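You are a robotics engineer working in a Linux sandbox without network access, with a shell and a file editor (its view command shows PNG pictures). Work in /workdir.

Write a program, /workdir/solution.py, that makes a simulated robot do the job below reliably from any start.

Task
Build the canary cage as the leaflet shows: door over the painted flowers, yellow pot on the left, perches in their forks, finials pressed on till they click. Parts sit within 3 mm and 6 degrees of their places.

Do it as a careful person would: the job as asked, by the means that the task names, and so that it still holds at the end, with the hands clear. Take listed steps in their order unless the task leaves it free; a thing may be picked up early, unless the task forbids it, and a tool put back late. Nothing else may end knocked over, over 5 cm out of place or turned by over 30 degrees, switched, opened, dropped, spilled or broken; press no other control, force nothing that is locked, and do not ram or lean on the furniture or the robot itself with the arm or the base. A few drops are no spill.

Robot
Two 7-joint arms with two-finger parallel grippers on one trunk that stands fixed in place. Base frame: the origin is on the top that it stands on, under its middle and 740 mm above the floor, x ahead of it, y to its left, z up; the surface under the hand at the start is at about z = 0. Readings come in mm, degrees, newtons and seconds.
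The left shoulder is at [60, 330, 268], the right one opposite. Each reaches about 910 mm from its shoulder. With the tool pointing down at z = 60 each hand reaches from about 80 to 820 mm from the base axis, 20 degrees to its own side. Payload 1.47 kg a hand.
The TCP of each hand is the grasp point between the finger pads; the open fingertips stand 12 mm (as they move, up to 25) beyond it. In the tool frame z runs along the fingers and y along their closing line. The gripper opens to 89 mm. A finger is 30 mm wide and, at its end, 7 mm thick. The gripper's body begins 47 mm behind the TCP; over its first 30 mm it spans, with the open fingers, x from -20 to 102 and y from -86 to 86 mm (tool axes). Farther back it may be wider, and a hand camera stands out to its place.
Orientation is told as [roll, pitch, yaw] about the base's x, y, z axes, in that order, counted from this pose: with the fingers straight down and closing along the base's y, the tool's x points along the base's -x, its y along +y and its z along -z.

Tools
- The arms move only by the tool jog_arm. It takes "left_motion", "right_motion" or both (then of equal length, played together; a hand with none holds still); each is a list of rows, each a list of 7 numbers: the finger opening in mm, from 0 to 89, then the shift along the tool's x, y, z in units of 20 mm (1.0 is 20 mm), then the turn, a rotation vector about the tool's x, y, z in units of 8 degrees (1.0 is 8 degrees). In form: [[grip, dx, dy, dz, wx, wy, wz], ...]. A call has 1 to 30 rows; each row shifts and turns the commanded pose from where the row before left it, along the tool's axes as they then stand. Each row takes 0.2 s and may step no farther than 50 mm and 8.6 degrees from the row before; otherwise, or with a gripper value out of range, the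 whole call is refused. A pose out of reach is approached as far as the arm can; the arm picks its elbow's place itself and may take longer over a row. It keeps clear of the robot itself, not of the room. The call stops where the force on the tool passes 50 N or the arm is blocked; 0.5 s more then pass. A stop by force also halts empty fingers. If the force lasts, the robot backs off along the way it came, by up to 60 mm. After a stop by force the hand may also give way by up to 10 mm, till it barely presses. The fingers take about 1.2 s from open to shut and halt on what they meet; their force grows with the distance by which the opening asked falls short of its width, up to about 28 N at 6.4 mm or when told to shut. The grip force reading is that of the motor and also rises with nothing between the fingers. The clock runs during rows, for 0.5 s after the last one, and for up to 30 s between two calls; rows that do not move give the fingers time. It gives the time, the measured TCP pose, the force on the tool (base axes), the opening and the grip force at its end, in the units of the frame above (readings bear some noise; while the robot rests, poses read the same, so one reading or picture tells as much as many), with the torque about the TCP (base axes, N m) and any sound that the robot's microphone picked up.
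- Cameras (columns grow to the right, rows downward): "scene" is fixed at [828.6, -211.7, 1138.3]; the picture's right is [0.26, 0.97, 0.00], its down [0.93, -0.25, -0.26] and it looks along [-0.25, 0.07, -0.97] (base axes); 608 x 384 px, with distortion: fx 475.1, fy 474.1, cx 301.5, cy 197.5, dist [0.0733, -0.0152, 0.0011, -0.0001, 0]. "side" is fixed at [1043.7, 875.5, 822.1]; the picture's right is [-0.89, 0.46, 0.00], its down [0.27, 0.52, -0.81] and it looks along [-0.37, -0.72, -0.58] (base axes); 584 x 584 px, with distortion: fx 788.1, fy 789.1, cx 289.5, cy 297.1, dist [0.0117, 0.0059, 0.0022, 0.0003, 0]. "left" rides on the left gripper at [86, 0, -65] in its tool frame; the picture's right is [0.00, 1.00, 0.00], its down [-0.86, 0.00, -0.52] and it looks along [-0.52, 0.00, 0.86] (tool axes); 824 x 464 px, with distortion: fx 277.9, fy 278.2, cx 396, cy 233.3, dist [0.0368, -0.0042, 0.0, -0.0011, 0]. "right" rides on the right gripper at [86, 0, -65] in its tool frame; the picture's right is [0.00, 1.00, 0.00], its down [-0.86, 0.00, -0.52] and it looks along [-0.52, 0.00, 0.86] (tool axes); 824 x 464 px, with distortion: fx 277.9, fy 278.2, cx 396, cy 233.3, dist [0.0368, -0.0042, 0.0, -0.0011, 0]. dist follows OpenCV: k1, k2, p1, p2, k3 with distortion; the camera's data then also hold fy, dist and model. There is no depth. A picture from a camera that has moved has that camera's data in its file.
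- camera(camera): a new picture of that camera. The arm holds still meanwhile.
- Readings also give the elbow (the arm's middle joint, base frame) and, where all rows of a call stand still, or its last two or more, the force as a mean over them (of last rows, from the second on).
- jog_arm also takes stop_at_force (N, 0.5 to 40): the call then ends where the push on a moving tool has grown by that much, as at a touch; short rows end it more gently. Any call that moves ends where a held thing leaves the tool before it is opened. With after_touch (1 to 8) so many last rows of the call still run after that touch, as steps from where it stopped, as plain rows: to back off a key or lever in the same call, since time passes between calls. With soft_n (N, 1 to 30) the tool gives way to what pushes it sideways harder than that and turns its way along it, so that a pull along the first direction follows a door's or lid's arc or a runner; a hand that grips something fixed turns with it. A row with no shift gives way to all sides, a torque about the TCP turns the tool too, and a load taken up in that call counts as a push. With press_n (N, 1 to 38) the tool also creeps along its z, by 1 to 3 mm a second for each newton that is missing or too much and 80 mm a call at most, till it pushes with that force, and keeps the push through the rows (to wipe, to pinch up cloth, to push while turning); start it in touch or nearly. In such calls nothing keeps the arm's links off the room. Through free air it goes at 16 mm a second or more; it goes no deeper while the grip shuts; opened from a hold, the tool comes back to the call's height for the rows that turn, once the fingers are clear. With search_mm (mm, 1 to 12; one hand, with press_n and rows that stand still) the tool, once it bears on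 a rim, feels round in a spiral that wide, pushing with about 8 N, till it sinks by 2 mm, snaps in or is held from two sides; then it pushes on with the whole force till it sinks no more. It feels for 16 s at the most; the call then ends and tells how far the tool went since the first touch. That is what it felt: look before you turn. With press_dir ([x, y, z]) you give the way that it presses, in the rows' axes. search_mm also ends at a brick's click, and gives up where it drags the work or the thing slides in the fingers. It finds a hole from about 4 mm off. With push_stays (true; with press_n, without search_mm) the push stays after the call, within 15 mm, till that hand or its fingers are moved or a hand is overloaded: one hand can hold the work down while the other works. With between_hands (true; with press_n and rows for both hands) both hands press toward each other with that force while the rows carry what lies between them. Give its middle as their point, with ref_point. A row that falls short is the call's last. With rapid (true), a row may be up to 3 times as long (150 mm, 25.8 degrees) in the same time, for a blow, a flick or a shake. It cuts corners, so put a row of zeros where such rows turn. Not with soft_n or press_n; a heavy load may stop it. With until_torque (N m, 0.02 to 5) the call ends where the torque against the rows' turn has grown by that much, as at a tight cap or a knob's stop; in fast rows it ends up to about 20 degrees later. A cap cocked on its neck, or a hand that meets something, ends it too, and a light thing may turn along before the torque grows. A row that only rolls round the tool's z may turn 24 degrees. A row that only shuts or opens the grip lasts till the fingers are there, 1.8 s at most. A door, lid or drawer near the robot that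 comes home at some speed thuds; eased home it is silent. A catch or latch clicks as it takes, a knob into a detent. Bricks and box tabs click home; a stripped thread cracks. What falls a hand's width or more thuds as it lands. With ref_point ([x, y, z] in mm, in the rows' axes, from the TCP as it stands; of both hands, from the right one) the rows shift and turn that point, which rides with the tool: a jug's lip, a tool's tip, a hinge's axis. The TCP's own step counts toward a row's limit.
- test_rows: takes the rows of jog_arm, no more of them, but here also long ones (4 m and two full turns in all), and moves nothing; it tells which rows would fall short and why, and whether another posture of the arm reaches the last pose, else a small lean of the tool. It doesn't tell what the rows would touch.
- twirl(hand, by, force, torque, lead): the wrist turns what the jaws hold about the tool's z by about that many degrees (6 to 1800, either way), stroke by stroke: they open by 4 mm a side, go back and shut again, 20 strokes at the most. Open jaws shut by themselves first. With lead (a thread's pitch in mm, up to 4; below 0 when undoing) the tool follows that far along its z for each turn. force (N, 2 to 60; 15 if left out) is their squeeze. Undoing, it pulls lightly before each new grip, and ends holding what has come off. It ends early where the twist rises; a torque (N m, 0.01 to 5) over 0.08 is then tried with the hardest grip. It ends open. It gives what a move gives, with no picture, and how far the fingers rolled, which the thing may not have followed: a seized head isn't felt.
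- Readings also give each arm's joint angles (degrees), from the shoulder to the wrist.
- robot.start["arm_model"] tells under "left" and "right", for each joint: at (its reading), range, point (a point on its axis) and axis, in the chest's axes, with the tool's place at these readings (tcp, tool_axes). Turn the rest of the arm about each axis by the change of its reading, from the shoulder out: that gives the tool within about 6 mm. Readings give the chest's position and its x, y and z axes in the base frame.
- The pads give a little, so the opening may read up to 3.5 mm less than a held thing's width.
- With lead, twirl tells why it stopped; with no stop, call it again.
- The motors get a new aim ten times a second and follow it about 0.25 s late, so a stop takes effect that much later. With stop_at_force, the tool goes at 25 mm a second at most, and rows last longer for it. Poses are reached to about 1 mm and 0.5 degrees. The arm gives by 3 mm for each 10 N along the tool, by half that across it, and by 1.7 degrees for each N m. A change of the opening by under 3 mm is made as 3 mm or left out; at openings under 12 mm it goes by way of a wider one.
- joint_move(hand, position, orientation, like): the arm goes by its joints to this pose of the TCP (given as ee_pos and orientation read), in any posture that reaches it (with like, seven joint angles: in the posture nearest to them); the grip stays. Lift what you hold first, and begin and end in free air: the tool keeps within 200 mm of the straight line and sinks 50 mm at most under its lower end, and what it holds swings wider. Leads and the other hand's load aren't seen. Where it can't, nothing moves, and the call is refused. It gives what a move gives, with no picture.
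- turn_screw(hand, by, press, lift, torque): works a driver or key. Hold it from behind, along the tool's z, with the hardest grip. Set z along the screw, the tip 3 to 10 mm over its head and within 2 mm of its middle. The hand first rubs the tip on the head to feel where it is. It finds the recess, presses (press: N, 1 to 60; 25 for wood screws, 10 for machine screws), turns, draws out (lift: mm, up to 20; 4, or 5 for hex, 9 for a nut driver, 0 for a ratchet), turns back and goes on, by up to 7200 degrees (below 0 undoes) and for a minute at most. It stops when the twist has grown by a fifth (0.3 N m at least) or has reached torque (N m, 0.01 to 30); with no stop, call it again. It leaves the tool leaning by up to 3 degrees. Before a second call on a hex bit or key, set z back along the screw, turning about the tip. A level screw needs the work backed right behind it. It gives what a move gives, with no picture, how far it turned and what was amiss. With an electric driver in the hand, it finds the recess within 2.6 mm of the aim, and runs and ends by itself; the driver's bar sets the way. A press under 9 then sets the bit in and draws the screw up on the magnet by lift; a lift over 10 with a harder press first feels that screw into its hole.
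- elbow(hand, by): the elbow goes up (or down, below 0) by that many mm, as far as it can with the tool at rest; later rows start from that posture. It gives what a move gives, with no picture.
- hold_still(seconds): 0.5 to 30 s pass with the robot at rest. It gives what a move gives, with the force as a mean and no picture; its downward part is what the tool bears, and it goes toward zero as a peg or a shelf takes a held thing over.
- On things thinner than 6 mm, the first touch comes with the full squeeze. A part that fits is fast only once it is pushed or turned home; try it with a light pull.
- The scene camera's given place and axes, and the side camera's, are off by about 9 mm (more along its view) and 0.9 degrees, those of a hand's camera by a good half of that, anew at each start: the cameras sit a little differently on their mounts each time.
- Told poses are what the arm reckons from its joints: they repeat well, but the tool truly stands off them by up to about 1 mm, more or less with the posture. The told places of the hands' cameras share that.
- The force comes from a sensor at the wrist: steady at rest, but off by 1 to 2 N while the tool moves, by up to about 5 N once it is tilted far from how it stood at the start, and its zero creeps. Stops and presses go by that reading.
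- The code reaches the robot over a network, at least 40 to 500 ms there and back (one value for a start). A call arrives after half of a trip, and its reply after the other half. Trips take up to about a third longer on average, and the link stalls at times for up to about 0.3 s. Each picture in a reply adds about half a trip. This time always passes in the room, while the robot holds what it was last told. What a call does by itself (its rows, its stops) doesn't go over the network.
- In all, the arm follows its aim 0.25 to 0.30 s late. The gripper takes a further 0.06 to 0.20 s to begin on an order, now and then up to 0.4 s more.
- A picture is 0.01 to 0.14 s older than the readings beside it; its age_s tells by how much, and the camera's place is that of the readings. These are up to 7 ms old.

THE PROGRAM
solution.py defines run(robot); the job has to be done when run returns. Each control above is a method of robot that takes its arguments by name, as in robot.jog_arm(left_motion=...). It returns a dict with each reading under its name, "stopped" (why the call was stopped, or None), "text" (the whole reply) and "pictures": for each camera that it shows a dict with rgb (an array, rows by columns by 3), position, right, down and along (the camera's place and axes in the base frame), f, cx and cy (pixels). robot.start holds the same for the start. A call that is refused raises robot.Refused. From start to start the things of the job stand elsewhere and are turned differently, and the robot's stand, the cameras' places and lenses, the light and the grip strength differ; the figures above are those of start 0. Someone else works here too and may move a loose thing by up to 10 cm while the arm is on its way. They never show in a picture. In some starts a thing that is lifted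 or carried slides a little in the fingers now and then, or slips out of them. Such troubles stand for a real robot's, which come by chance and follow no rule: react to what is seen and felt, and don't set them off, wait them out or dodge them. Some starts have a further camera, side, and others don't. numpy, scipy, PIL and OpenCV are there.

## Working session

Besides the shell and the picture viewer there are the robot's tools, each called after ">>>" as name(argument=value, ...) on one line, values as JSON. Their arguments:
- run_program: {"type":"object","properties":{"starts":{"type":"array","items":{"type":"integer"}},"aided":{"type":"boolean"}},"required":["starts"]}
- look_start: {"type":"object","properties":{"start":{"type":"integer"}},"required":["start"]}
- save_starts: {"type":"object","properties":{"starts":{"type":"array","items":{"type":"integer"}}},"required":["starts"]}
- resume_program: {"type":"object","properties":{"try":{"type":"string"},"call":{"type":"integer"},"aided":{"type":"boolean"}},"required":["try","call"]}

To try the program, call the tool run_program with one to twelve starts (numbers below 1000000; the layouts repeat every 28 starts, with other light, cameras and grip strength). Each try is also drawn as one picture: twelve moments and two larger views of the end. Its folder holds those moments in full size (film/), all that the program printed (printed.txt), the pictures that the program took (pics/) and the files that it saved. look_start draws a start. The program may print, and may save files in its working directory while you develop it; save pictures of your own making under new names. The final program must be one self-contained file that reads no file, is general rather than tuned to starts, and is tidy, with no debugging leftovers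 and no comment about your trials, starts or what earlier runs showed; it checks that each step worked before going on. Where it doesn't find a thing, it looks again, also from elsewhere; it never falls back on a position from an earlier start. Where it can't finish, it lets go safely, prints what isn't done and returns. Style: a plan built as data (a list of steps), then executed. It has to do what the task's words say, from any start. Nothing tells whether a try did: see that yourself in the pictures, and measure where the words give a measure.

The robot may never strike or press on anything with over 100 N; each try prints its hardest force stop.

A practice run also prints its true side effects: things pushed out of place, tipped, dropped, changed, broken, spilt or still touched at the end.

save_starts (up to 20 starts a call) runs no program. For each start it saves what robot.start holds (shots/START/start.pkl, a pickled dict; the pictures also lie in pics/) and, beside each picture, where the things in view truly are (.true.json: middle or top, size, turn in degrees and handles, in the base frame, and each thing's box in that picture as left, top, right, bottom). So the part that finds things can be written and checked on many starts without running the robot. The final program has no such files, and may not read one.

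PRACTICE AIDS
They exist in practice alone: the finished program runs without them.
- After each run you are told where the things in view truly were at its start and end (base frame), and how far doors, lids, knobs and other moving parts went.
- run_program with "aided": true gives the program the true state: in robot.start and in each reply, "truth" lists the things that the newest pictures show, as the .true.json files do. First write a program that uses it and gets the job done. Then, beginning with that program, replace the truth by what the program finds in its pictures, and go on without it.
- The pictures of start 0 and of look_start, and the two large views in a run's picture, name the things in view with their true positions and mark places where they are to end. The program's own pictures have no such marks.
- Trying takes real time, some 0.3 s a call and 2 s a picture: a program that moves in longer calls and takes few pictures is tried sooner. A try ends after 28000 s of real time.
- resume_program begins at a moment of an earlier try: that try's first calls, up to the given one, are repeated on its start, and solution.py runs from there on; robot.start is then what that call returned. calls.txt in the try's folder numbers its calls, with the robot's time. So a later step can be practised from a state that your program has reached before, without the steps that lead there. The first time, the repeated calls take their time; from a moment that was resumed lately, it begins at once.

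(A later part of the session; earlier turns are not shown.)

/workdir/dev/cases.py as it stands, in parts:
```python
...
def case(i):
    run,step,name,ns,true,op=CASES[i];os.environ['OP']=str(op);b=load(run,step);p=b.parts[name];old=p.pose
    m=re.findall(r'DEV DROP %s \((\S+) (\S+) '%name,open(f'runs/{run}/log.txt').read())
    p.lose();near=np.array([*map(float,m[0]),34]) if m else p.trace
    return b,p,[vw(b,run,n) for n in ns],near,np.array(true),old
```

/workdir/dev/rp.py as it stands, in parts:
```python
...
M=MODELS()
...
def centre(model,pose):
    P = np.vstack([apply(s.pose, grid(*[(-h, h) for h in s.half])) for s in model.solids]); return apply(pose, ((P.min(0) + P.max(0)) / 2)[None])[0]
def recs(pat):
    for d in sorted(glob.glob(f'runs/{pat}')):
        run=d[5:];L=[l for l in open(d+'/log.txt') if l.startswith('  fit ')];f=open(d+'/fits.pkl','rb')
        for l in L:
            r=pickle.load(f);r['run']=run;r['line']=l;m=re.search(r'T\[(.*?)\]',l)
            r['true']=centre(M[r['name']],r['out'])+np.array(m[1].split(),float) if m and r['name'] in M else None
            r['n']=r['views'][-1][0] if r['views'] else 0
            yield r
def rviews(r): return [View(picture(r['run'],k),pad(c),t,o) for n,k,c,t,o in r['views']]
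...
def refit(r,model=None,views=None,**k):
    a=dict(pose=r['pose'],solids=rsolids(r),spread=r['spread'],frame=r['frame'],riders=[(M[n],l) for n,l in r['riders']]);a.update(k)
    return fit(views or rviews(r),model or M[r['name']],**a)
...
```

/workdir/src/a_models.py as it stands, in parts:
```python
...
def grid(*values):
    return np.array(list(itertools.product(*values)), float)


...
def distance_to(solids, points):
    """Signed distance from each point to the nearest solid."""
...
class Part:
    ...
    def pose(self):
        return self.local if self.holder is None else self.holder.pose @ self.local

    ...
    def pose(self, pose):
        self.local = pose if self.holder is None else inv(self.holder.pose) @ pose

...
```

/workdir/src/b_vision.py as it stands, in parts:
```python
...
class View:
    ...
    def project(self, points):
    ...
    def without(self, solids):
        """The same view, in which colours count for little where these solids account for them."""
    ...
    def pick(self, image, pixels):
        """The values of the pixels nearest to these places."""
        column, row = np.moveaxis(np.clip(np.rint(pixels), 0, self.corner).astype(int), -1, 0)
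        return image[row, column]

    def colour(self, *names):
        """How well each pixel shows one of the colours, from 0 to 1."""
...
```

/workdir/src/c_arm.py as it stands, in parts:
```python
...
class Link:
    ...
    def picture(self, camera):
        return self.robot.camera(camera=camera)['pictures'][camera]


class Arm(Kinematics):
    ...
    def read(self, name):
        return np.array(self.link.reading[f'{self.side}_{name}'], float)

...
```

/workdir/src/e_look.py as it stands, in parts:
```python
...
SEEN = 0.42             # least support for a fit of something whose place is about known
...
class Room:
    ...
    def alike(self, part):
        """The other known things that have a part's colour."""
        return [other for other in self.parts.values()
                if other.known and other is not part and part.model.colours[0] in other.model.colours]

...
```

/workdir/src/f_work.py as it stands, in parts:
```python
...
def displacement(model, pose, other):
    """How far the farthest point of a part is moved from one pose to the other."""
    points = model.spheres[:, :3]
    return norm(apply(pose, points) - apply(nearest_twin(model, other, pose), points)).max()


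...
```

```bash
cd /workdir; cat dev/z_log.py; cat dev/lg.sh; cat dev/pn.py; cat dev/cases.py; cat dev/rp.py
```

```text
# ======================= dev only =======================
import sys as _sys, time as _time, pickle as _pickle, os as _os, traceback as _tb
np.set_printoptions(precision=1, suppress=True, linewidth=200)
_L = open('log.txt', 'w'); _S = {'n': 0, 'pic': 0, 'b': None, 'ov': 0}
_FITS = open('fits.pkl', 'wb')
def _log(*a): print(*a, file=_L, flush=True)
def _desc(p): return '(%.1f %.1f %.1f|%.1f|%s)' % (*p[:3, 3], np.degrees(np.arctan2(p[1, 0], p[0, 0])), np.round(p[:3, 2], 2).tolist())
def _name(model):
    for p in _S['b'].parts.values():
        if p.model is model: return p.name.split()[0] if model in () or p.name[-1].isdigit() else p.name
    return '?'
_call = Link.call
def _c(self, control, **k):
    _S['n'] += 1
    r = _call(self, control, **k)
    side = k.get('hand') or ('left' if 'left_motion' in k else 'right' if 'right_motion' in k else None)
    if side:
        n = len(k.get(side + '_motion', []))
        opt = {a: b for a, b in k.items() if a in ('stop_at_force', 'press_n', 'search_mm', 'soft_n')}
        snd = [l[:120] for l in r['text'].split('\n') if 'heard' in l]
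        if 'press_n' in k: open('press.txt', 'a').write(r['text'] + '\n\n')
        _log('   #%d t%.0f %s %s%s %s w%.1f F%s j3=%.0f' % (_S['n'], r['time'], control[:3], side[0], n or '', np.array(r[side + '_ee_pos']), r[side + '_grip_width'], np.array(r[side + '_contact_force']), r[side + '_joint angles'][2]), opt or '', r['stopped'] or '', snd or '')
    return r
Link.call = _c
def _p(self, camera):
    _S['n'] += 1; _S['pic'] += 1
    r = self.robot.camera(camera=camera); _S['truth'] = r.get('truth')
    pic = r['pictures'][camera]; pic['n'] = _S['n']; pic['k'] = _S['pic']
    return pic
Link.picture = _p
def _truth(model, pose):
    T = _S.get('truth'); T = T.get('things') if isinstance(T, dict) else T
    if not T: return ''
    P = np.vstack([apply(s.pose, grid(*[(-h, h) for h in s.half])) for s in model.solids]); c = apply(pose, ((P.min(0) + P.max(0)) / 2)[None])[0]
    t = min(T, key=lambda t: norm(t['centre'] - c))
    return 'T%s t%s' % (t['centre'] - c, t['tilt']) if norm(t['centre'] - c) < 30 else ''
_vi = View.__init__
def _v(self, picture, correction, *a): _vi(self, picture, correction, *a); self.cast = correction[9:].copy()
View.__init__ = _v
_fit = fit
def fit(views, model, pose, solids, spread, frame=None, riders=()):
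    t = _time.process_time(); r = _fit(views, model, pose, solids, spread, frame, riders)
    who = _sys._getframe(1).f_code.co_name; up = _sys._getframe(2).f_code.co_name
    if who[0] == '<': who, up = up, _sys._getframe(3).f_code.co_name
    if who == 'measure': who, up = (up, _sys._getframe(4).f_code.co_name)
    if who == 'measure_load': who += str(_sys._getframe(1).f_locals['slide'][0])
    if who not in ('scored', 'calibrate') or 'self' in _sys._getframe(1).f_locals:
        fr = shift(*apply(pose, model.middle[None])[0]) if frame is None else frame
        _log('  fit %s<%s %s pics%s sup %.2f n%d d%s -> %s %.1fs' % (who, up, _name(model), [v.picture['n'] for v in views], r.support, r.count, as_six(inv(fr) @ r.pose @ inv(pose) @ fr), _desc(r.pose), _time.process_time() - t), _truth(model, r.pose))
        _pickle.dump(dict(who=who, up=up, name=_name(model), pose=pose, solids=[(s.pose, s.half, s.round) for s in solids], spread=spread, frame=frame, riders=[(_name(m), l) for m, l in riders], views=[(v.picture['n'], v.picture['k'], np.r_[v.correction, getattr(v, 'cast', (0, 0))], v.tool, getattr(v, 'opening', 89)) for v in views], out=r.pose, sup=r.support), _FITS); _FITS.flush()
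        if _OVERLAYS and views:
            _S['ov'] += 1; v = views[-1]; im = cv2.resize(v.picture['rgb'][..., ::-1], None, fx=2, fy=2, interpolation=cv2.INTER_CUBIC); us = []
            for m, l in [(model, np.eye(4)), *riders]:
                E = Edges(v, m, r.pose @ l, solids).scan(4); o, w = E.match(.6); us += list(E.pixels)
                for u, ww in zip(E.pixels, w): cv2.circle(im, tuple(int(round(((a + .5) * 2 - .5) * 8)) for a in u), 8, (255, 0, 255) if ww > .4 else (0, 255, 255), -1, cv2.LINE_AA, 3)
            if us:
                lo = np.maximum(np.min(us, 0) * 2 - 70, 0).astype(int); hi = (np.max(us, 0) * 2 + 70).astype(int); im = im[lo[1]:hi[1], lo[0]:hi[0]]
            _os.makedirs('ov', exist_ok=True); cv2.imwrite('ov/%04d_%s_%s.jpg' % (v.picture['n'], who, _name(model).replace(' ', '')), im)
    return r
_rec = recognise
def recognise(views, model, solids, near, radius, *a, **k):
    t = _time.process_time(); r = _rec(views, model, solids, near, radius, *a, **k)
    _log('  recognise %s pics%s r%d' % (_name(model), [v.picture['n'] for v in views], radius), *['%.2f/%.2f/%d%s' % (s, f.support, f.count, _desc(f.pose)) for s, f in r[:3]], '%.1fs' % (_time.process_time() - t))
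    return r
_cal = calibrate
def calibrate(*a):
    r = _cal(*a); _log('  calibrate', np.round(r[0], 2).tolist(), _desc(r[1]), '%.2f' % r[2]); return r
_cc = colour_cast
def colour_cast(*a):
    r = _cc(*a); _log('  cast', np.round(r, 2).tolist()); return r
_flo = flower_contrast
def flower_contrast(*a):
    r = _flo(*a); _log('  flowers', r); return r
_pl = plan_leg
def plan_leg(arms, part, *a, **k):
    t = _time.process_time(); r = _pl(arms, part, *a, **k)
    first = r
    while True:
        _log(' LEG', part.name, r and '%s %s c%.1f at%s z%s %s>%s' % (r.arm.side, 'relay' if r.relay else 'final' if r.seat.final else 'rest', r.cost, r.grasp.tool[:3, 3], np.round(r.grasp.tool[:3, 2], 2).tolist(), _desc(r.source), _desc(r.goal)), '%.1fs' % (_time.process_time() - t))
        r = r and r.relay
        if not r: return first
_rng = np.random.default_rng()
_tk = Builder.take
def _take(self, part, leg):
    _tk(self, part, leg)
    kind = part.name.split()[-1] if not part.name[-1].isdigit() else part.name.split()[-2]
    n = _S.setdefault('drops', {})
    if _rng.random() < _DROPS.get(kind, 0) and n.get(kind, 0) < 2 and part.name not in n and part is not self.base:
        n[kind] = n.get(kind, 0) + 1; n[part.name] = 1
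        _S['drop'] = _rng.integers(1, 14)
_fo = Arm.follow
def _follow(self, poses, **o):
    if self.load is not None and _S.get('drop') and not o and len(poses) > 1 and norm((poses[-1] - self.aim)[:3, 3]) > 20:
        if _S['drop'] <= len(poses):
            k = _S.pop('drop'); _fo(self, poses[:k]); load, op = self.load, self.opening
            _log(' !! DEV DROP', load.name, _desc(load.pose)); self.load = None
            self.grip(self.width + 5); self.load = load; self.grip(op)
            return _fo(self, poses[k:])
        _S['drop'] -= len(poses)
    return _fo(self, poses, **o)
Builder.take = _take; Arm.follow = _follow
_lo = Builder.lower
def _lower(self, *a): _S.pop('drop', None); return _lo(self, *a)
Builder.lower = _lower
_ti = Trouble.__init__
def _t(self, *a): _ti(self, *a); _log(' !!', type(self).__name__, *a)
Trouble.__init__ = _t
def _wrap(name):
    f = getattr(Builder, name)
    def g(self, *a, **k):
        _log(' >', name); r = f(self, *a, **k)
        if r is not None: _log(' <', name, r)
        return r
    setattr(Builder, name, g)
for _n in ('take', 'put', 'lower', 'sits_right', 'locate', 'recover', 'verify', 'find_again', 'hand_over', 'set_down'):
    if hasattr(Builder, _n): _wrap(_n)
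def _state(b):
    nm = lambda h: None if h is None else getattr(h, 'name', None) or h.side
    return dict(parts={n: (nm(p.holder), p.local, {k: v for k, v in vars(p).items() if k not in ('name', 'model', 'holder', 'local')}) for n, p in b.parts.items()}, arms=[(a.correction, a.opening, a.shoulder) for a in b.arms], scene=b.scene_correction, n=_S['n'])
def run(robot):
    first = 0
    if _RESUME:
        st = _pickle.loads(_RESUME); first = st['index']; _S['n'] = st['n']
        robot.start.setdefault('arm_model', {s: {'point': [a[2] - robot.start['chest position']]} for s, a in zip(('left', 'right'), st['arms'])})
    b = _S['b'] = Builder(robot); plan = make_plan(b)
    if _RESUME:
        for n, (h, l, more) in st['parts'].items(): b.parts[n].holder, b.parts[n].local = b.parts.get(h), l; vars(b.parts[n]).update(more)
        for a, (c, o, _) in zip(b.arms, st['arms']): a.correction, a.opening = np.r_[c, 0, 0][:11], o
        b.scene_correction = np.r_[st["scene"], 0, 0][:11]
    t0 = _time.time(); _os.makedirs('st', exist_ok=True)
    for index, (text, action, arguments) in list(enumerate(plan))[first:_LAST]:
        if index in _SKIP: continue
        _log('== %d %s  call %d  real %.0f' % (index, text, _S['n'], _time.time() - t0))
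        _pickle.dump({**_state(b), 'index': index}, open('st/%d.pkl' % index, 'wb'))
        try: action(*arguments)
        except Trouble as trouble:
            print('Stopped at', text, ':', trouble); _log('== 99 stand down call 0 real 0'); b.stand_down(); return
        except Exception:
            _log(_tb.format_exc()); print('CRASH', text, _tb.format_exc()[-300:]); return
    print('built', _S['n'], 'calls', round(_time.time() - t0), 's')
#!/bin/bash
# lg.sh RUN FROM [N] [all]
f=runs/$1/log.txt
if [ -n "$4" ]; then sed -n "/^== $2 /,\$p" $f; else sed -n "/^== $2 /,\$p" $f | grep -v '^   #'; fi | sed -E 's/ [0-9]+\.[0-9]s$//; s/\[0\.0, -?0\.0, 1\.0\]|\[-0\.0, -?0\.0, 1\.0\]/up/g; s/  +/ /g; s/measure_//' | cut -c1-${W:-150} | head -${3:-40}
# helpers: views by call number from a run (tool pose etc. from logs is not needed: camera data is in json)
exec(open('/workdir/dev/t31.py').read().split("if __name__")[0])
def pics(run):
    fs=[f for f in sorted(glob.glob(f'runs/{run}/pics/*.png'),key=lambda f:int(os.path.basename(f).split('_')[0])) if '/000_' not in f]
    calls=[l for l in open(f'runs/{run}/calls.txt') if 'camera' in l]
    return {int(re.match(r'\s*(\d+)',l)[1]):f for l,f in zip(calls,fs)}
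def vw(b,run,n):
    f=pics(run)[n];p=json.load(open(f[:-3]+'json'));p['rgb']=cv2.imread(f)[...,::-1].copy();p['n']=n
    side=f.split('_')[-1][:-4]
    if side=='scene': return View(p,b.scene_correction)
    a=b.arms[side=='right'];v=View(p,a.correction);return View(p,a.correction,v.told@inv(EYE),float(os.environ.get('OP',30)))
exec(open('/workdir/dev/pn.py').read())
CASES=[('026_start8',14,'back panel',(237,240,244),(561,116,85),20),('026_start11',14,'back panel',(329,333,336),(549,87,62),20),('026_start14',14,'back panel',(268,272,275),(535,99,63),20),('026_start16',14,'back panel',(300,304,308),(560,35,93),20),
('026_start6',16,'end panel 2',(419,423,426),(447,-91,69),20),('026_start6',15,'end panel 1',(329,333,336),(418,120,84),20),('026_start17',12,'post 3',(192,196,200),(475,227,106),34),('026_start20',10,'post 4',(122,126,129),(438,263,106),34)]
def case(i):
    run,step,name,ns,true,op=CASES[i];os.environ['OP']=str(op);b=load(run,step);p=b.parts[name];old=p.pose
    m=re.findall(r'DEV DROP %s \((\S+) (\S+) '%name,open(f'runs/{run}/log.txt').read())
    p.lose();near=np.array([*map(float,m[0]),34]) if m else p.trace
    return b,p,[vw(b,run,n) for n in ns],near,np.array(true),old
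import glob,os,json,pickle,re,sys
os.chdir('/workdir')
exec(''.join(open(f).read() for f in sorted(glob.glob('/workdir/src/*.py'))))
np.set_printoptions(precision=2,suppress=True,linewidth=200)
pad=lambda c:np.r_[c,0,0][:11]
def MODELS():
    return {'leaflet': leaflet_model(), 'base': base_model(), 'board': board_model(),'mat': mat_model(), 'roof': roof_model(), 'tray': tray_model(),'yellow pot': pot_model('yellow'), 'blue pot': pot_model('blue'),'post':POST,'back panel':LONG_PANEL,'end':END_PANEL,'perch':PERCH,'finial':FINIAL}
M=MODELS()
def picture(run,k):
    f=[f for f in sorted(glob.glob(f'runs/{run}/pics/*.png'),key=lambda f:int(os.path.basename(f).split('_')[0])) if '/000_' not in f][k-1];p=json.load(open(f[:-3]+'json'));p['rgb']=cv2.imread(f)[...,::-1].copy();return p
def centre(model,pose):
    P = np.vstack([apply(s.pose, grid(*[(-h, h) for h in s.half])) for s in model.solids]); return apply(pose, ((P.min(0) + P.max(0)) / 2)[None])[0]
def recs(pat):
    for d in sorted(glob.glob(f'runs/{pat}')):
        run=d[5:];L=[l for l in open(d+'/log.txt') if l.startswith('  fit ')];f=open(d+'/fits.pkl','rb')
        for l in L:
            r=pickle.load(f);r['run']=run;r['line']=l;m=re.search(r'T\[(.*?)\]',l)
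            r['true']=centre(M[r['name']],r['out'])+np.array(m[1].split(),float) if m and r['name'] in M else None
            r['n']=r['views'][-1][0] if r['views'] else 0
            yield r
def rviews(r): return [View(picture(r['run'],k),pad(c),t,o) for n,k,c,t,o in r['views']]
def rsolids(r): return [Solid(*s) for s in r['solids']]
def refit(r,model=None,views=None,**k):
    a=dict(pose=r['pose'],solids=rsolids(r),spread=r['spread'],frame=r['frame'],riders=[(M[n],l) for n,l in r['riders']]);a.update(k)
    return fit(views or rviews(r),model or M[r['name']],**a)
def draw(v,items,solids=(),z=2,crop=True):
    im=cv2.resize(v.picture['rgb'][...,::-1],None,fx=z,fy=z,interpolation=cv2.INTER_CUBIC);us=[]
    for m,p in items:
        E=Edges(v,m,p,list(solids)).scan(4);o,w=E.match(.6);us+=list(E.pixels)
        for u,ww in zip(E.pixels,w): cv2.circle(im,tuple(int(round(((a+.5)*z-.5)*8)) for a in u),8,(255,0,255) if ww>.4 else (0,255,255),-1,cv2.LINE_AA,3)
    if us and crop:
        lo=np.maximum(np.min(us,0)*z-70,0).astype(int);hi=(np.max(us,0)*z+70).astype(int);im=im[lo[1]:hi[1],lo[0]:hi[0]]
    return im
def show(ims,H=400,cols=3):
    ims=[cv2.resize(i,None,fx=min(H/i.shape[0],1500/cols/i.shape[1]),fy=min(H/i.shape[0],1500/cols/i.shape[1]),interpolation=cv2.INTER_AREA) for i in ims]
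    ims=[np.pad(i[:H],((0,max(0,H-i.shape[0])),(0,3),(0,0))) for i in ims]
    rows=[np.hstack(ims[k:k+cols]) for k in range(0,len(ims),cols)];W=max(r.shape[1] for r in rows)
    cv2.imwrite('/workdir/v/a.png',np.vstack([np.pad(r,((0,0),(0,W-r.shape[1]),(0,0))) for r in rows]))
```

```bash
cd /workdir; cat dev/t31.py; cat dev/ed.py; cat > /tmp/a.py <<'E'
exec(open('/workdir/dev/cases.py').read())
ims=[]
for i in range(6):
    b,p,views,near,true,old=case(i)
    for v in views:
        u=v.project(true[None])[0].astype(int);im=v.picture['rgb'][...,::-1]
        x0=np.clip(u[0]-150,0,524);y0=np.clip(u[1]-110,0,244)
        ims.append(im[y0:y0+220,x0:x0+300])
cv2.imwrite('v/a.png',np.vstack([np.hstack(ims[k:k+6]) for k in range(0,18,6)]))
E
python /tmp/a.py
```

```text
# offline planner test from measured states
exec(open('/workdir/dev/rp.py').read())
class R:
    def __init__(s,st):s.start=st
def load(run,step=6):
    s=int(run.split('start')[1])%28
    b=Builder(R(pickle.load(open(f'shots/{s}/start.pkl','rb'))));st=pickle.load(open(f'runs/{run}/st/{step}.pkl','rb'))
    for n,(h,l,more) in st['parts'].items(): b.parts[n].holder,b.parts[n].local=b.parts.get(h),l
    for a,(c,o,_) in zip(b.arms,st['arms']): a.correction=pad(c)
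    b.scene_correction=pad(st['scene'])
    return b
def desc(p): return '(%d %d %d|%s)'%(*p.middle,np.round(p.pose[:3,2],1).tolist()) if p.known else '?'
if __name__=='__main__' and sys.argv[0].endswith('t31.py'):
  only=os.environ.get('ONLY')
  for run in sys.argv[1:]:
    b=load(run);out=''
    if not only: print(run,*[n[:2]+desc(b.parts[n]) for n in ['yellow pot','blue pot',*FINIALS]])
    for text,act,args in make_plan(b):
        if act==b.draw_base_near:
            way=b.way_for_base(*args);b.base.pose=shift(*way)@b.base.pose;out+=' way%s'%way[:2]
        if act!=b.fit_part: continue
        n,seat=args
        if only and n not in only: b.spare(n)[0].put(seat.pose,b.base);continue
        p=b.choose(n,seat);n=p.name
        if not p.known: out+=' '+n+'?';p.put(seat.pose,b.base);continue
        o=''
        for k in range(4):
            leg=plan_leg(b.arms,p,seat,b.board,b.obstacles(p))
            if leg is None:o+='X';break
            o+=leg.arm.side[0]+('%.0f'%leg.cost if leg.cost>6 and k==0 else '');p.put(leg.goal)
            if leg.seat.final:break
        p.put(seat.pose,b.base);out+=' '+n[:2]+n[-1]+':'+o if len(o)>1 or o=='X' else ''
    print('  ',run,out,flush=True)
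A,B,C,D,E_,F=['/workdir/src/%s.py'%n for n in('a_models','b_vision','c_arm','d_plan','e_look','f_work')]
def sub(f,a,b):
    s=open(f).read();assert s.count(a)==1,(f,a,s.count(a));open(f,'w').write(s.replace(a,b))
def between(f,a,b,new):
    s=open(f).read();assert s.count(a)==1,(f,a,s.count(a));i=s.index(a);j=len(s) if b is None else s.index(b,i);open(f,'w').write(s[:i]+new+s[j:])
```

View /workdir/v/a.png

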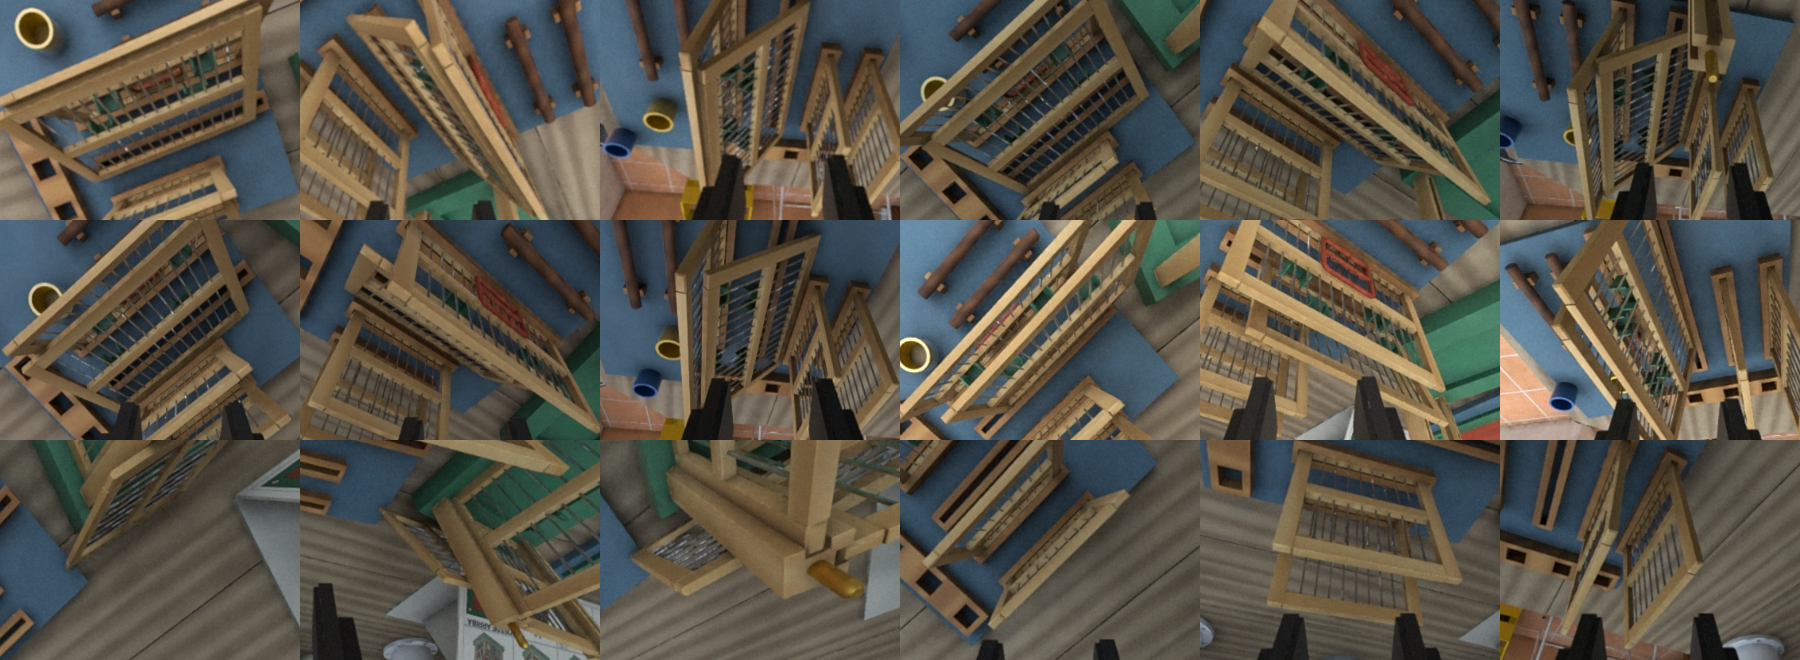

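```bash
cd /workdir; W=190 dev/lg.sh 026_start27 14 30; cat > dev/t50.py <<'E'
exec(open('/workdir/dev/rp.py').read())
import time
for r in recs(sys.argv[1]):
    if r['who']!='measure_load1': continue
    m=M[r['name']];vs=rviews(r)
    f1=refit(r,views=vs);f3=refit(r,views=vs,spread=np.multiply(m.play,(8,1,10,2,25,2)))
    need=max(f1.support+0.05+3/(f1.count+1),SEEN+0.03);ok=f3.support>need and f3.count>0.8*f1.count
    d=displacement(m,f1.pose,f3.pose)
    if ok or d>5 and f3.support>f1.support: print(r['run'],r['n'],r['name'],'%.2f/%d %.2f/%d d%.1f'%(f1.support,f1.count,f3.support,f3.count,d),'ACCEPT' if ok else '',None if r['true'] is None else (r['true']-centre(m,f1.pose),r['true']-centre(m,f3.pose)),flush=True)
E
(timeout 250 python dev/t50.py '024_start[02]*' > /tmp/o1 &  timeout 250 python dev/t50.py '026_start2[37]' > /tmp/o2; wait); cat /tmp/o1 /tmp/o2
```

```text
== 14 back panel fitted call 236 real 734
 LEG back panel right final c3.2 at[-28. 0. 145.6] z[0.0, 0.0, -1.0] (519.8 94.2 14.9|-89.9|up)>(511.7 -169.7 34.6|-85.1|up)
 > take
 fit look_again<seize back panel pics[243] sup 0.61 n151 d[-0. 0.1 0.4 -0.5 -0.5 -0.2] -> (519.9 94.2 15.4|-90.1|[0.01, 0.01, 1.0]) 0.1s T[-0.6 -0.1 -1.3] t0
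 fit look_again<seize back panel pics[248] sup 0.59 n155 d[ 0.4 1. -0.2 0.3 0.5 0.2] -> (520.9 93.8 15.1|-89.9|[0.01, 0.0, 1.0]) 0.1s T[-1.3 0.9 -1.1] t0
 > put
 fit load1<aim back panel pics[257] sup 0.42 n102 d[ 0.3 0.8 -0.1 0.3 -0.2 1. ] -> (515.5 -194.8 206.1|-85.7|[-0.0, -0.01, 1.0]) 0.1s T[ -1.1 11.1 -19.1] t8
 fit load2<aim back panel pics[257] sup 0.46 n125 d[ 1.1 0.9 -3.4 0.6 5.4 0.8] -> (513.7 -181.3 207.2|-85.5|[0.01, -0.11, 0.99]) 0.1s T[ -0.3 4.3 -19.8] t8
 fit cage<put base pics[257] sup 0.77 n495 d[ 0.9 -0.1 0.3 0.1 0.1 0. ] -> (582.4 -163.8 0.3|94.9|up) 0.4s T[-1.4 -0.2 -0.3] t0
 fit load1<aim back panel pics[260] sup 0.40 n101 d[ 0.7 1.2 -0.5 0.5 -0.2 0.3] -> (515.9 -194.9 206.6|-84.3|[0.0, -0.01, 1.0]) 0.1s T[ -2. 10. -19.6] t8
 fit load2<aim back panel pics[260] sup 0.54 n105 d[ 0.7 1.5 11.2 0.7 1.7 0. ] -> (515.6 -190.7 194.1|-84.0|[0.01, -0.04, 1.0]) 0.1s T[-2.1 8. -7.1] t8
 fit cage<put base pics[260] sup 0.78 n512 d[ 0.1 -0. 0.1 0.1 0.1 0.1] -> (582.5 -163.8 0.1|95.0|up) 0.5s T[-1.5 -0.2 -0.1] t0
 fit load1<aim back panel pics[263] sup 0.43 n106 d[-1.2 0.5 -0.1 -0.2 0. -0. ] -> (517.4 -201.0 202.2|-85.0|[-0.01, -0.0, 1.0]) 0.1s T[-3. 13.5 -8.3] t9
 fit load2<aim back panel pics[263] sup 0.52 n117 d[ 0.1 0.7 -1.7 0.2 4.7 -0.8] -> (515.8 -188.1 201.9|-84.2|[0.01, -0.08, 1.0]) 0.1s T[-2.3 6.2 -7.6] t9
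 fit cage<put base pics[263] sup 0.79 n481 d[-0.1 0.1 0.4 0.1 0.1 -0. ] -> (582.4 -163.7 0.4|94.9|up) 0.5s T[-1.4 -0.3 -0.4] t0
 > lower
 < lower False
 fit load1<aim back panel pics[278] sup 0.33 n111 d[-2.3 0.3 -0.3 -0.1 -0.1 0.2] -> (515.7 -202.0 203.6|-85.2|up) 0.1s 
 fit load2<aim back panel pics[278] sup 0.39 n122 d[2.5 0.3 3. 0. 1.8 0.1] -> (515.0 -192.5 199.4|-85.1|[0.0, -0.03, 1.0]) 0.1s 
 fit load8<aim back panel pics[278] sup 0.36 n104 d[-14.8 0.3 -4.1 0. -6.8 -0.7] -> (518.2 -230.6 211.9|-84.4|[-0.01, 0.12, 0.99]) 0.1s 
 fit cage<put base pics[278] sup 0.20 n356 d[-6.2 4. -0.2 0.1 -0.2 -0.6] -> (576.2 -159.6 -0.2|94.3|up) 0.4s T[-17.2 11.7 0.2] t0
 > find_again
 fit find_again<put base pics[282] sup 0.20 n515 d[ 0.7 5. 0.1 -0. 0. 0.2] -> (583.1 -158.7 0.1|95.1|up) 0.5s T[-24.1 10.7 -0.1] t0
 fit find_again<put base pics[282] sup 0.62 n522 d[ -5.9 -11.6 0.5 0.2 0.5 0. ] -> (559.7 -148.4 0.5|85.0|[0.01, -0.0, 1.0]) 0.5s T[-0.8 0.5 -0.5] t0
 fit find_again<put base pics[282] sup 0.18 n540 d[ 0.2 -0.1 0. -0.1 0.1 -1.8] -> (526.2 -284.6 0.0|176.9|up) 0.5s 
 fit find_again<put base pics[286, 290] sup 0.68 n1075 d[-1.3 -0.5 0.3 0. 0. -0.5] -> (558.4 -148.9 0.3|84.5|up) 1.1s T[ 0.6 0.9 -0.3] t0
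 fit load1<aim back panel pics[299] sup 0.34 n115 d[-1.3 -0.1 -0.3 -0.1 -0.1 0.3] -> (486.1 -173.0 203.2|-95.8|up) 0.1s 
 fit load2<aim back panel pics[299] sup 0.35 n105 d[ 0.8 -0. -3.5 -0.1 -2.6 0.2] -> (485.7 -176.9 207.8|-95.8|[0.0, 0.04, 1.0]) 0.1s 
 fit load8<aim back panel pics[299] sup 0.35 n106 d[-18.3 0.4 -11.5 0.3 4.3 -0.5] -> (485.0 -179.1 212.5|-94.9|[-0.0, -0.08, 1.0]) 0.1s 
 fit cage<put base pics[299] sup 0.73 n367 d[ 1.5 0.8 0.5 0.1 0.1 -0.3] -> (559.9 -148.1 0.5|84.2|up) 0.4s T[-0.9 0.1 -0.5] t0
024_start0 202 blue pot 0.46/62 0.56/62 d0.3 ACCEPT (array([ 0.33, -1.08,  0.25]), array([ 0.13, -0.92,  0.2 ]))
024_start0 709 finial 0.58/35 0.62/29 d5.0  None
024_start2 343 back panel 0.46/97 0.47/104 d10.4  (array([-2.32,  0.12, -1.78]), array([0.23, 0.22, 4.11]))
024_start2 375 end 0.54/79 0.58/79 d5.1  (array([ 0.17,  0.  , -1.61]), array([ 0.05, -0.77, -6.27]))
024_start2 439 back panel 0.47/100 0.51/105 d6.0  (array([-1.62,  1.55, -1.07]), array([-0.19,  1.57,  2.49]))
024_start24 353 post 0.65/70 0.78/69 d2.7 ACCEPT (array([ 0.44, -0.27, -0.65]), array([1.09, 0.23, 1.89]))
024_start24 461 back panel 0.51/98 0.73/91 d14.4 ACCEPT (array([ 4.  , -2.67, 14.86]), array([ 2.47, -3.26,  0.72]))
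024_start24 509 end 0.39/52 0.56/54 d9.5 ACCEPT (array([ -1.43,   5.1 , -15.28]), array([-2.33,  6.04, -8.22]))
024_start24 512 end 0.53/49 0.57/46 d17.1  (array([-2.27,  5.25, -9.78]), array([-9.74, 18.88, -7.2 ]))
024_start24 529 end 0.42/84 0.43/74 d42.1  None
024_start24 532 end 0.34/47 0.39/56 d8.4  None
024_start24 547 end 0.47/67 0.73/46 d63.8  None
024_start24 561 end 0.47/27 0.69/32 d27.6 ACCEPT (array([  1.49, -19.54,  16.42]), array([ 1.62, -8.44, 15.8 ]))
024_start24 567 end 0.47/28 0.49/52 d15.5  (array([  0.63, -18.84,  16.88]), array([  0.64, -13.31,  19.53]))
024_start25 283 post 0.59/92 0.75/93 d2.2 ACCEPT (array([ 1.03, -1.58, -1.91]), array([ 0.79, -1.14,  0.18]))
024_start25 374 back panel 0.50/117 0.62/118 d11.2 ACCEPT (array([ 2.56,  1.29, -5.28]), array([-0.01,  0.16, -4.87]))
024_start25 377 back panel 0.45/118 0.58/118 d14.0 ACCEPT (array([ 3.92,  1.7 , -2.64]), array([ 2.61,  0.98, -7.29]))
024_start25 380 back panel 0.31/114 0.67/91 d20.6  (array([6.09, 2.72, 0.19]), array([-0.48, -0.3 , -2.3 ]))
024_start25 432 back panel 0.58/116 0.66/119 d7.6 ACCEPT (array([ 1.21,  0.71, -2.58]), array([0.07, 0.19, 2.02]))
024_start26 461 end 0.57/43 0.61/37 d11.1  (array([0.26, 0.25, 0.06]), array([  0.24,   0.22, -11.06]))
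024_start26 494 end 0.46/68 0.77/61 d11.4 ACCEPT (array([ 0.77,  1.1 , -0.47]), array([  0.33,  -0.25, -11.15]))
024_start26 524 back panel 0.50/91 0.64/98 d4.2 ACCEPT (array([0.07, 1.78, 0.08]), array([0.92, 1.99, 2.63]))
024_start26 669 finial 0.54/34 0.57/34 d5.6  None
024_start26 707 finial 0.47/31 0.49/42 d11.5  None
024_start26 712 finial 0.47/38 0.58/26 d13.6  None
026_start27 257 back panel 0.43/102 0.53/123 d23.9 ACCEPT (array([ -1.09,  11.1 , -19.08]), array([ -0.09,   1.67, -22.25]))
026_start27 260 back panel 0.40/101 0.52/126 d24.4 ACCEPT (array([ -1.93,  10.02, -19.6 ]), array([ -0.67,   1.08, -18.98]))
026_start27 263 back panel 0.41/104 0.61/121 d32.7 ACCEPT (array([-2.95, 13.41, -8.26]), array([-1.85, -1.67, -5.62]))
026_start27 278 back panel 0.35/117 0.37/108 d11.9  None
026_start27 299 back panel 0.33/115 0.35/107 d23.4  None
```

```bash
cd /workdir; cat > dev/t51.py <<'E'
exec(open('/workdir/dev/cases.py').read())
import time
ims=[]
for i in map(int,sys.argv[1:]):
    b,p,views,near,true,old=case(i)
    solids=[s for o in b.alike(p) for s in o.solids(True)[o.model.plinth:]]
    vs=[v.without(solids) for v in views]
    for v in vs:
        u=v.project(true[None])[0].astype(int);w=v.colour('wood')/v.fresh
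        im=np.dstack([v.fresh<.5,w,w]).astype(np.float32)*255
        x0=np.clip(u[0]-150,0,524);y0=np.clip(u[1]-130,0,204)
        ims.append(im[y0:y0+260,x0:x0+300].astype(np.uint8))
    step=3;spots=grid(*[np.arange(a,c,step) for a,c in zip(true-(150,150,true[2]),true+(150,150,130))])
    px=[v.project(spots) for v in vs];W=np.array([v.pick(v.colour('wood')/v.fresh,q) for v,q in zip(vs,px)]);Fr=np.array([v.pick(v.fresh,q) for v,q in zip(vs,px)])
    ok=(W.min(0)>.5)&((Fr>.5).sum(0)>=2);P=spots[ok];P=P[distance_to(solids,P)>3]-true;P=P@b.board.pose[:3,:3]
    for ax in ((0,1),(0,2),(1,2)):
        H=np.histogram2d(-P[:,ax[1]],P[:,ax[0]],(np.arange(-130,131,4),np.arange(-150,151,4)))[0]
        ims.append(cv2.resize(np.dstack([np.clip(H*30,0,255)]*3).astype(np.uint8),(300,260),interpolation=0))
cv2.imwrite('v/a.png',np.vstack([np.hstack(ims[k:k+6]) for k in range(0,len(ims),6)]))
E
python dev/t51.py 0 1 3 5
```

```text
(no output)
```

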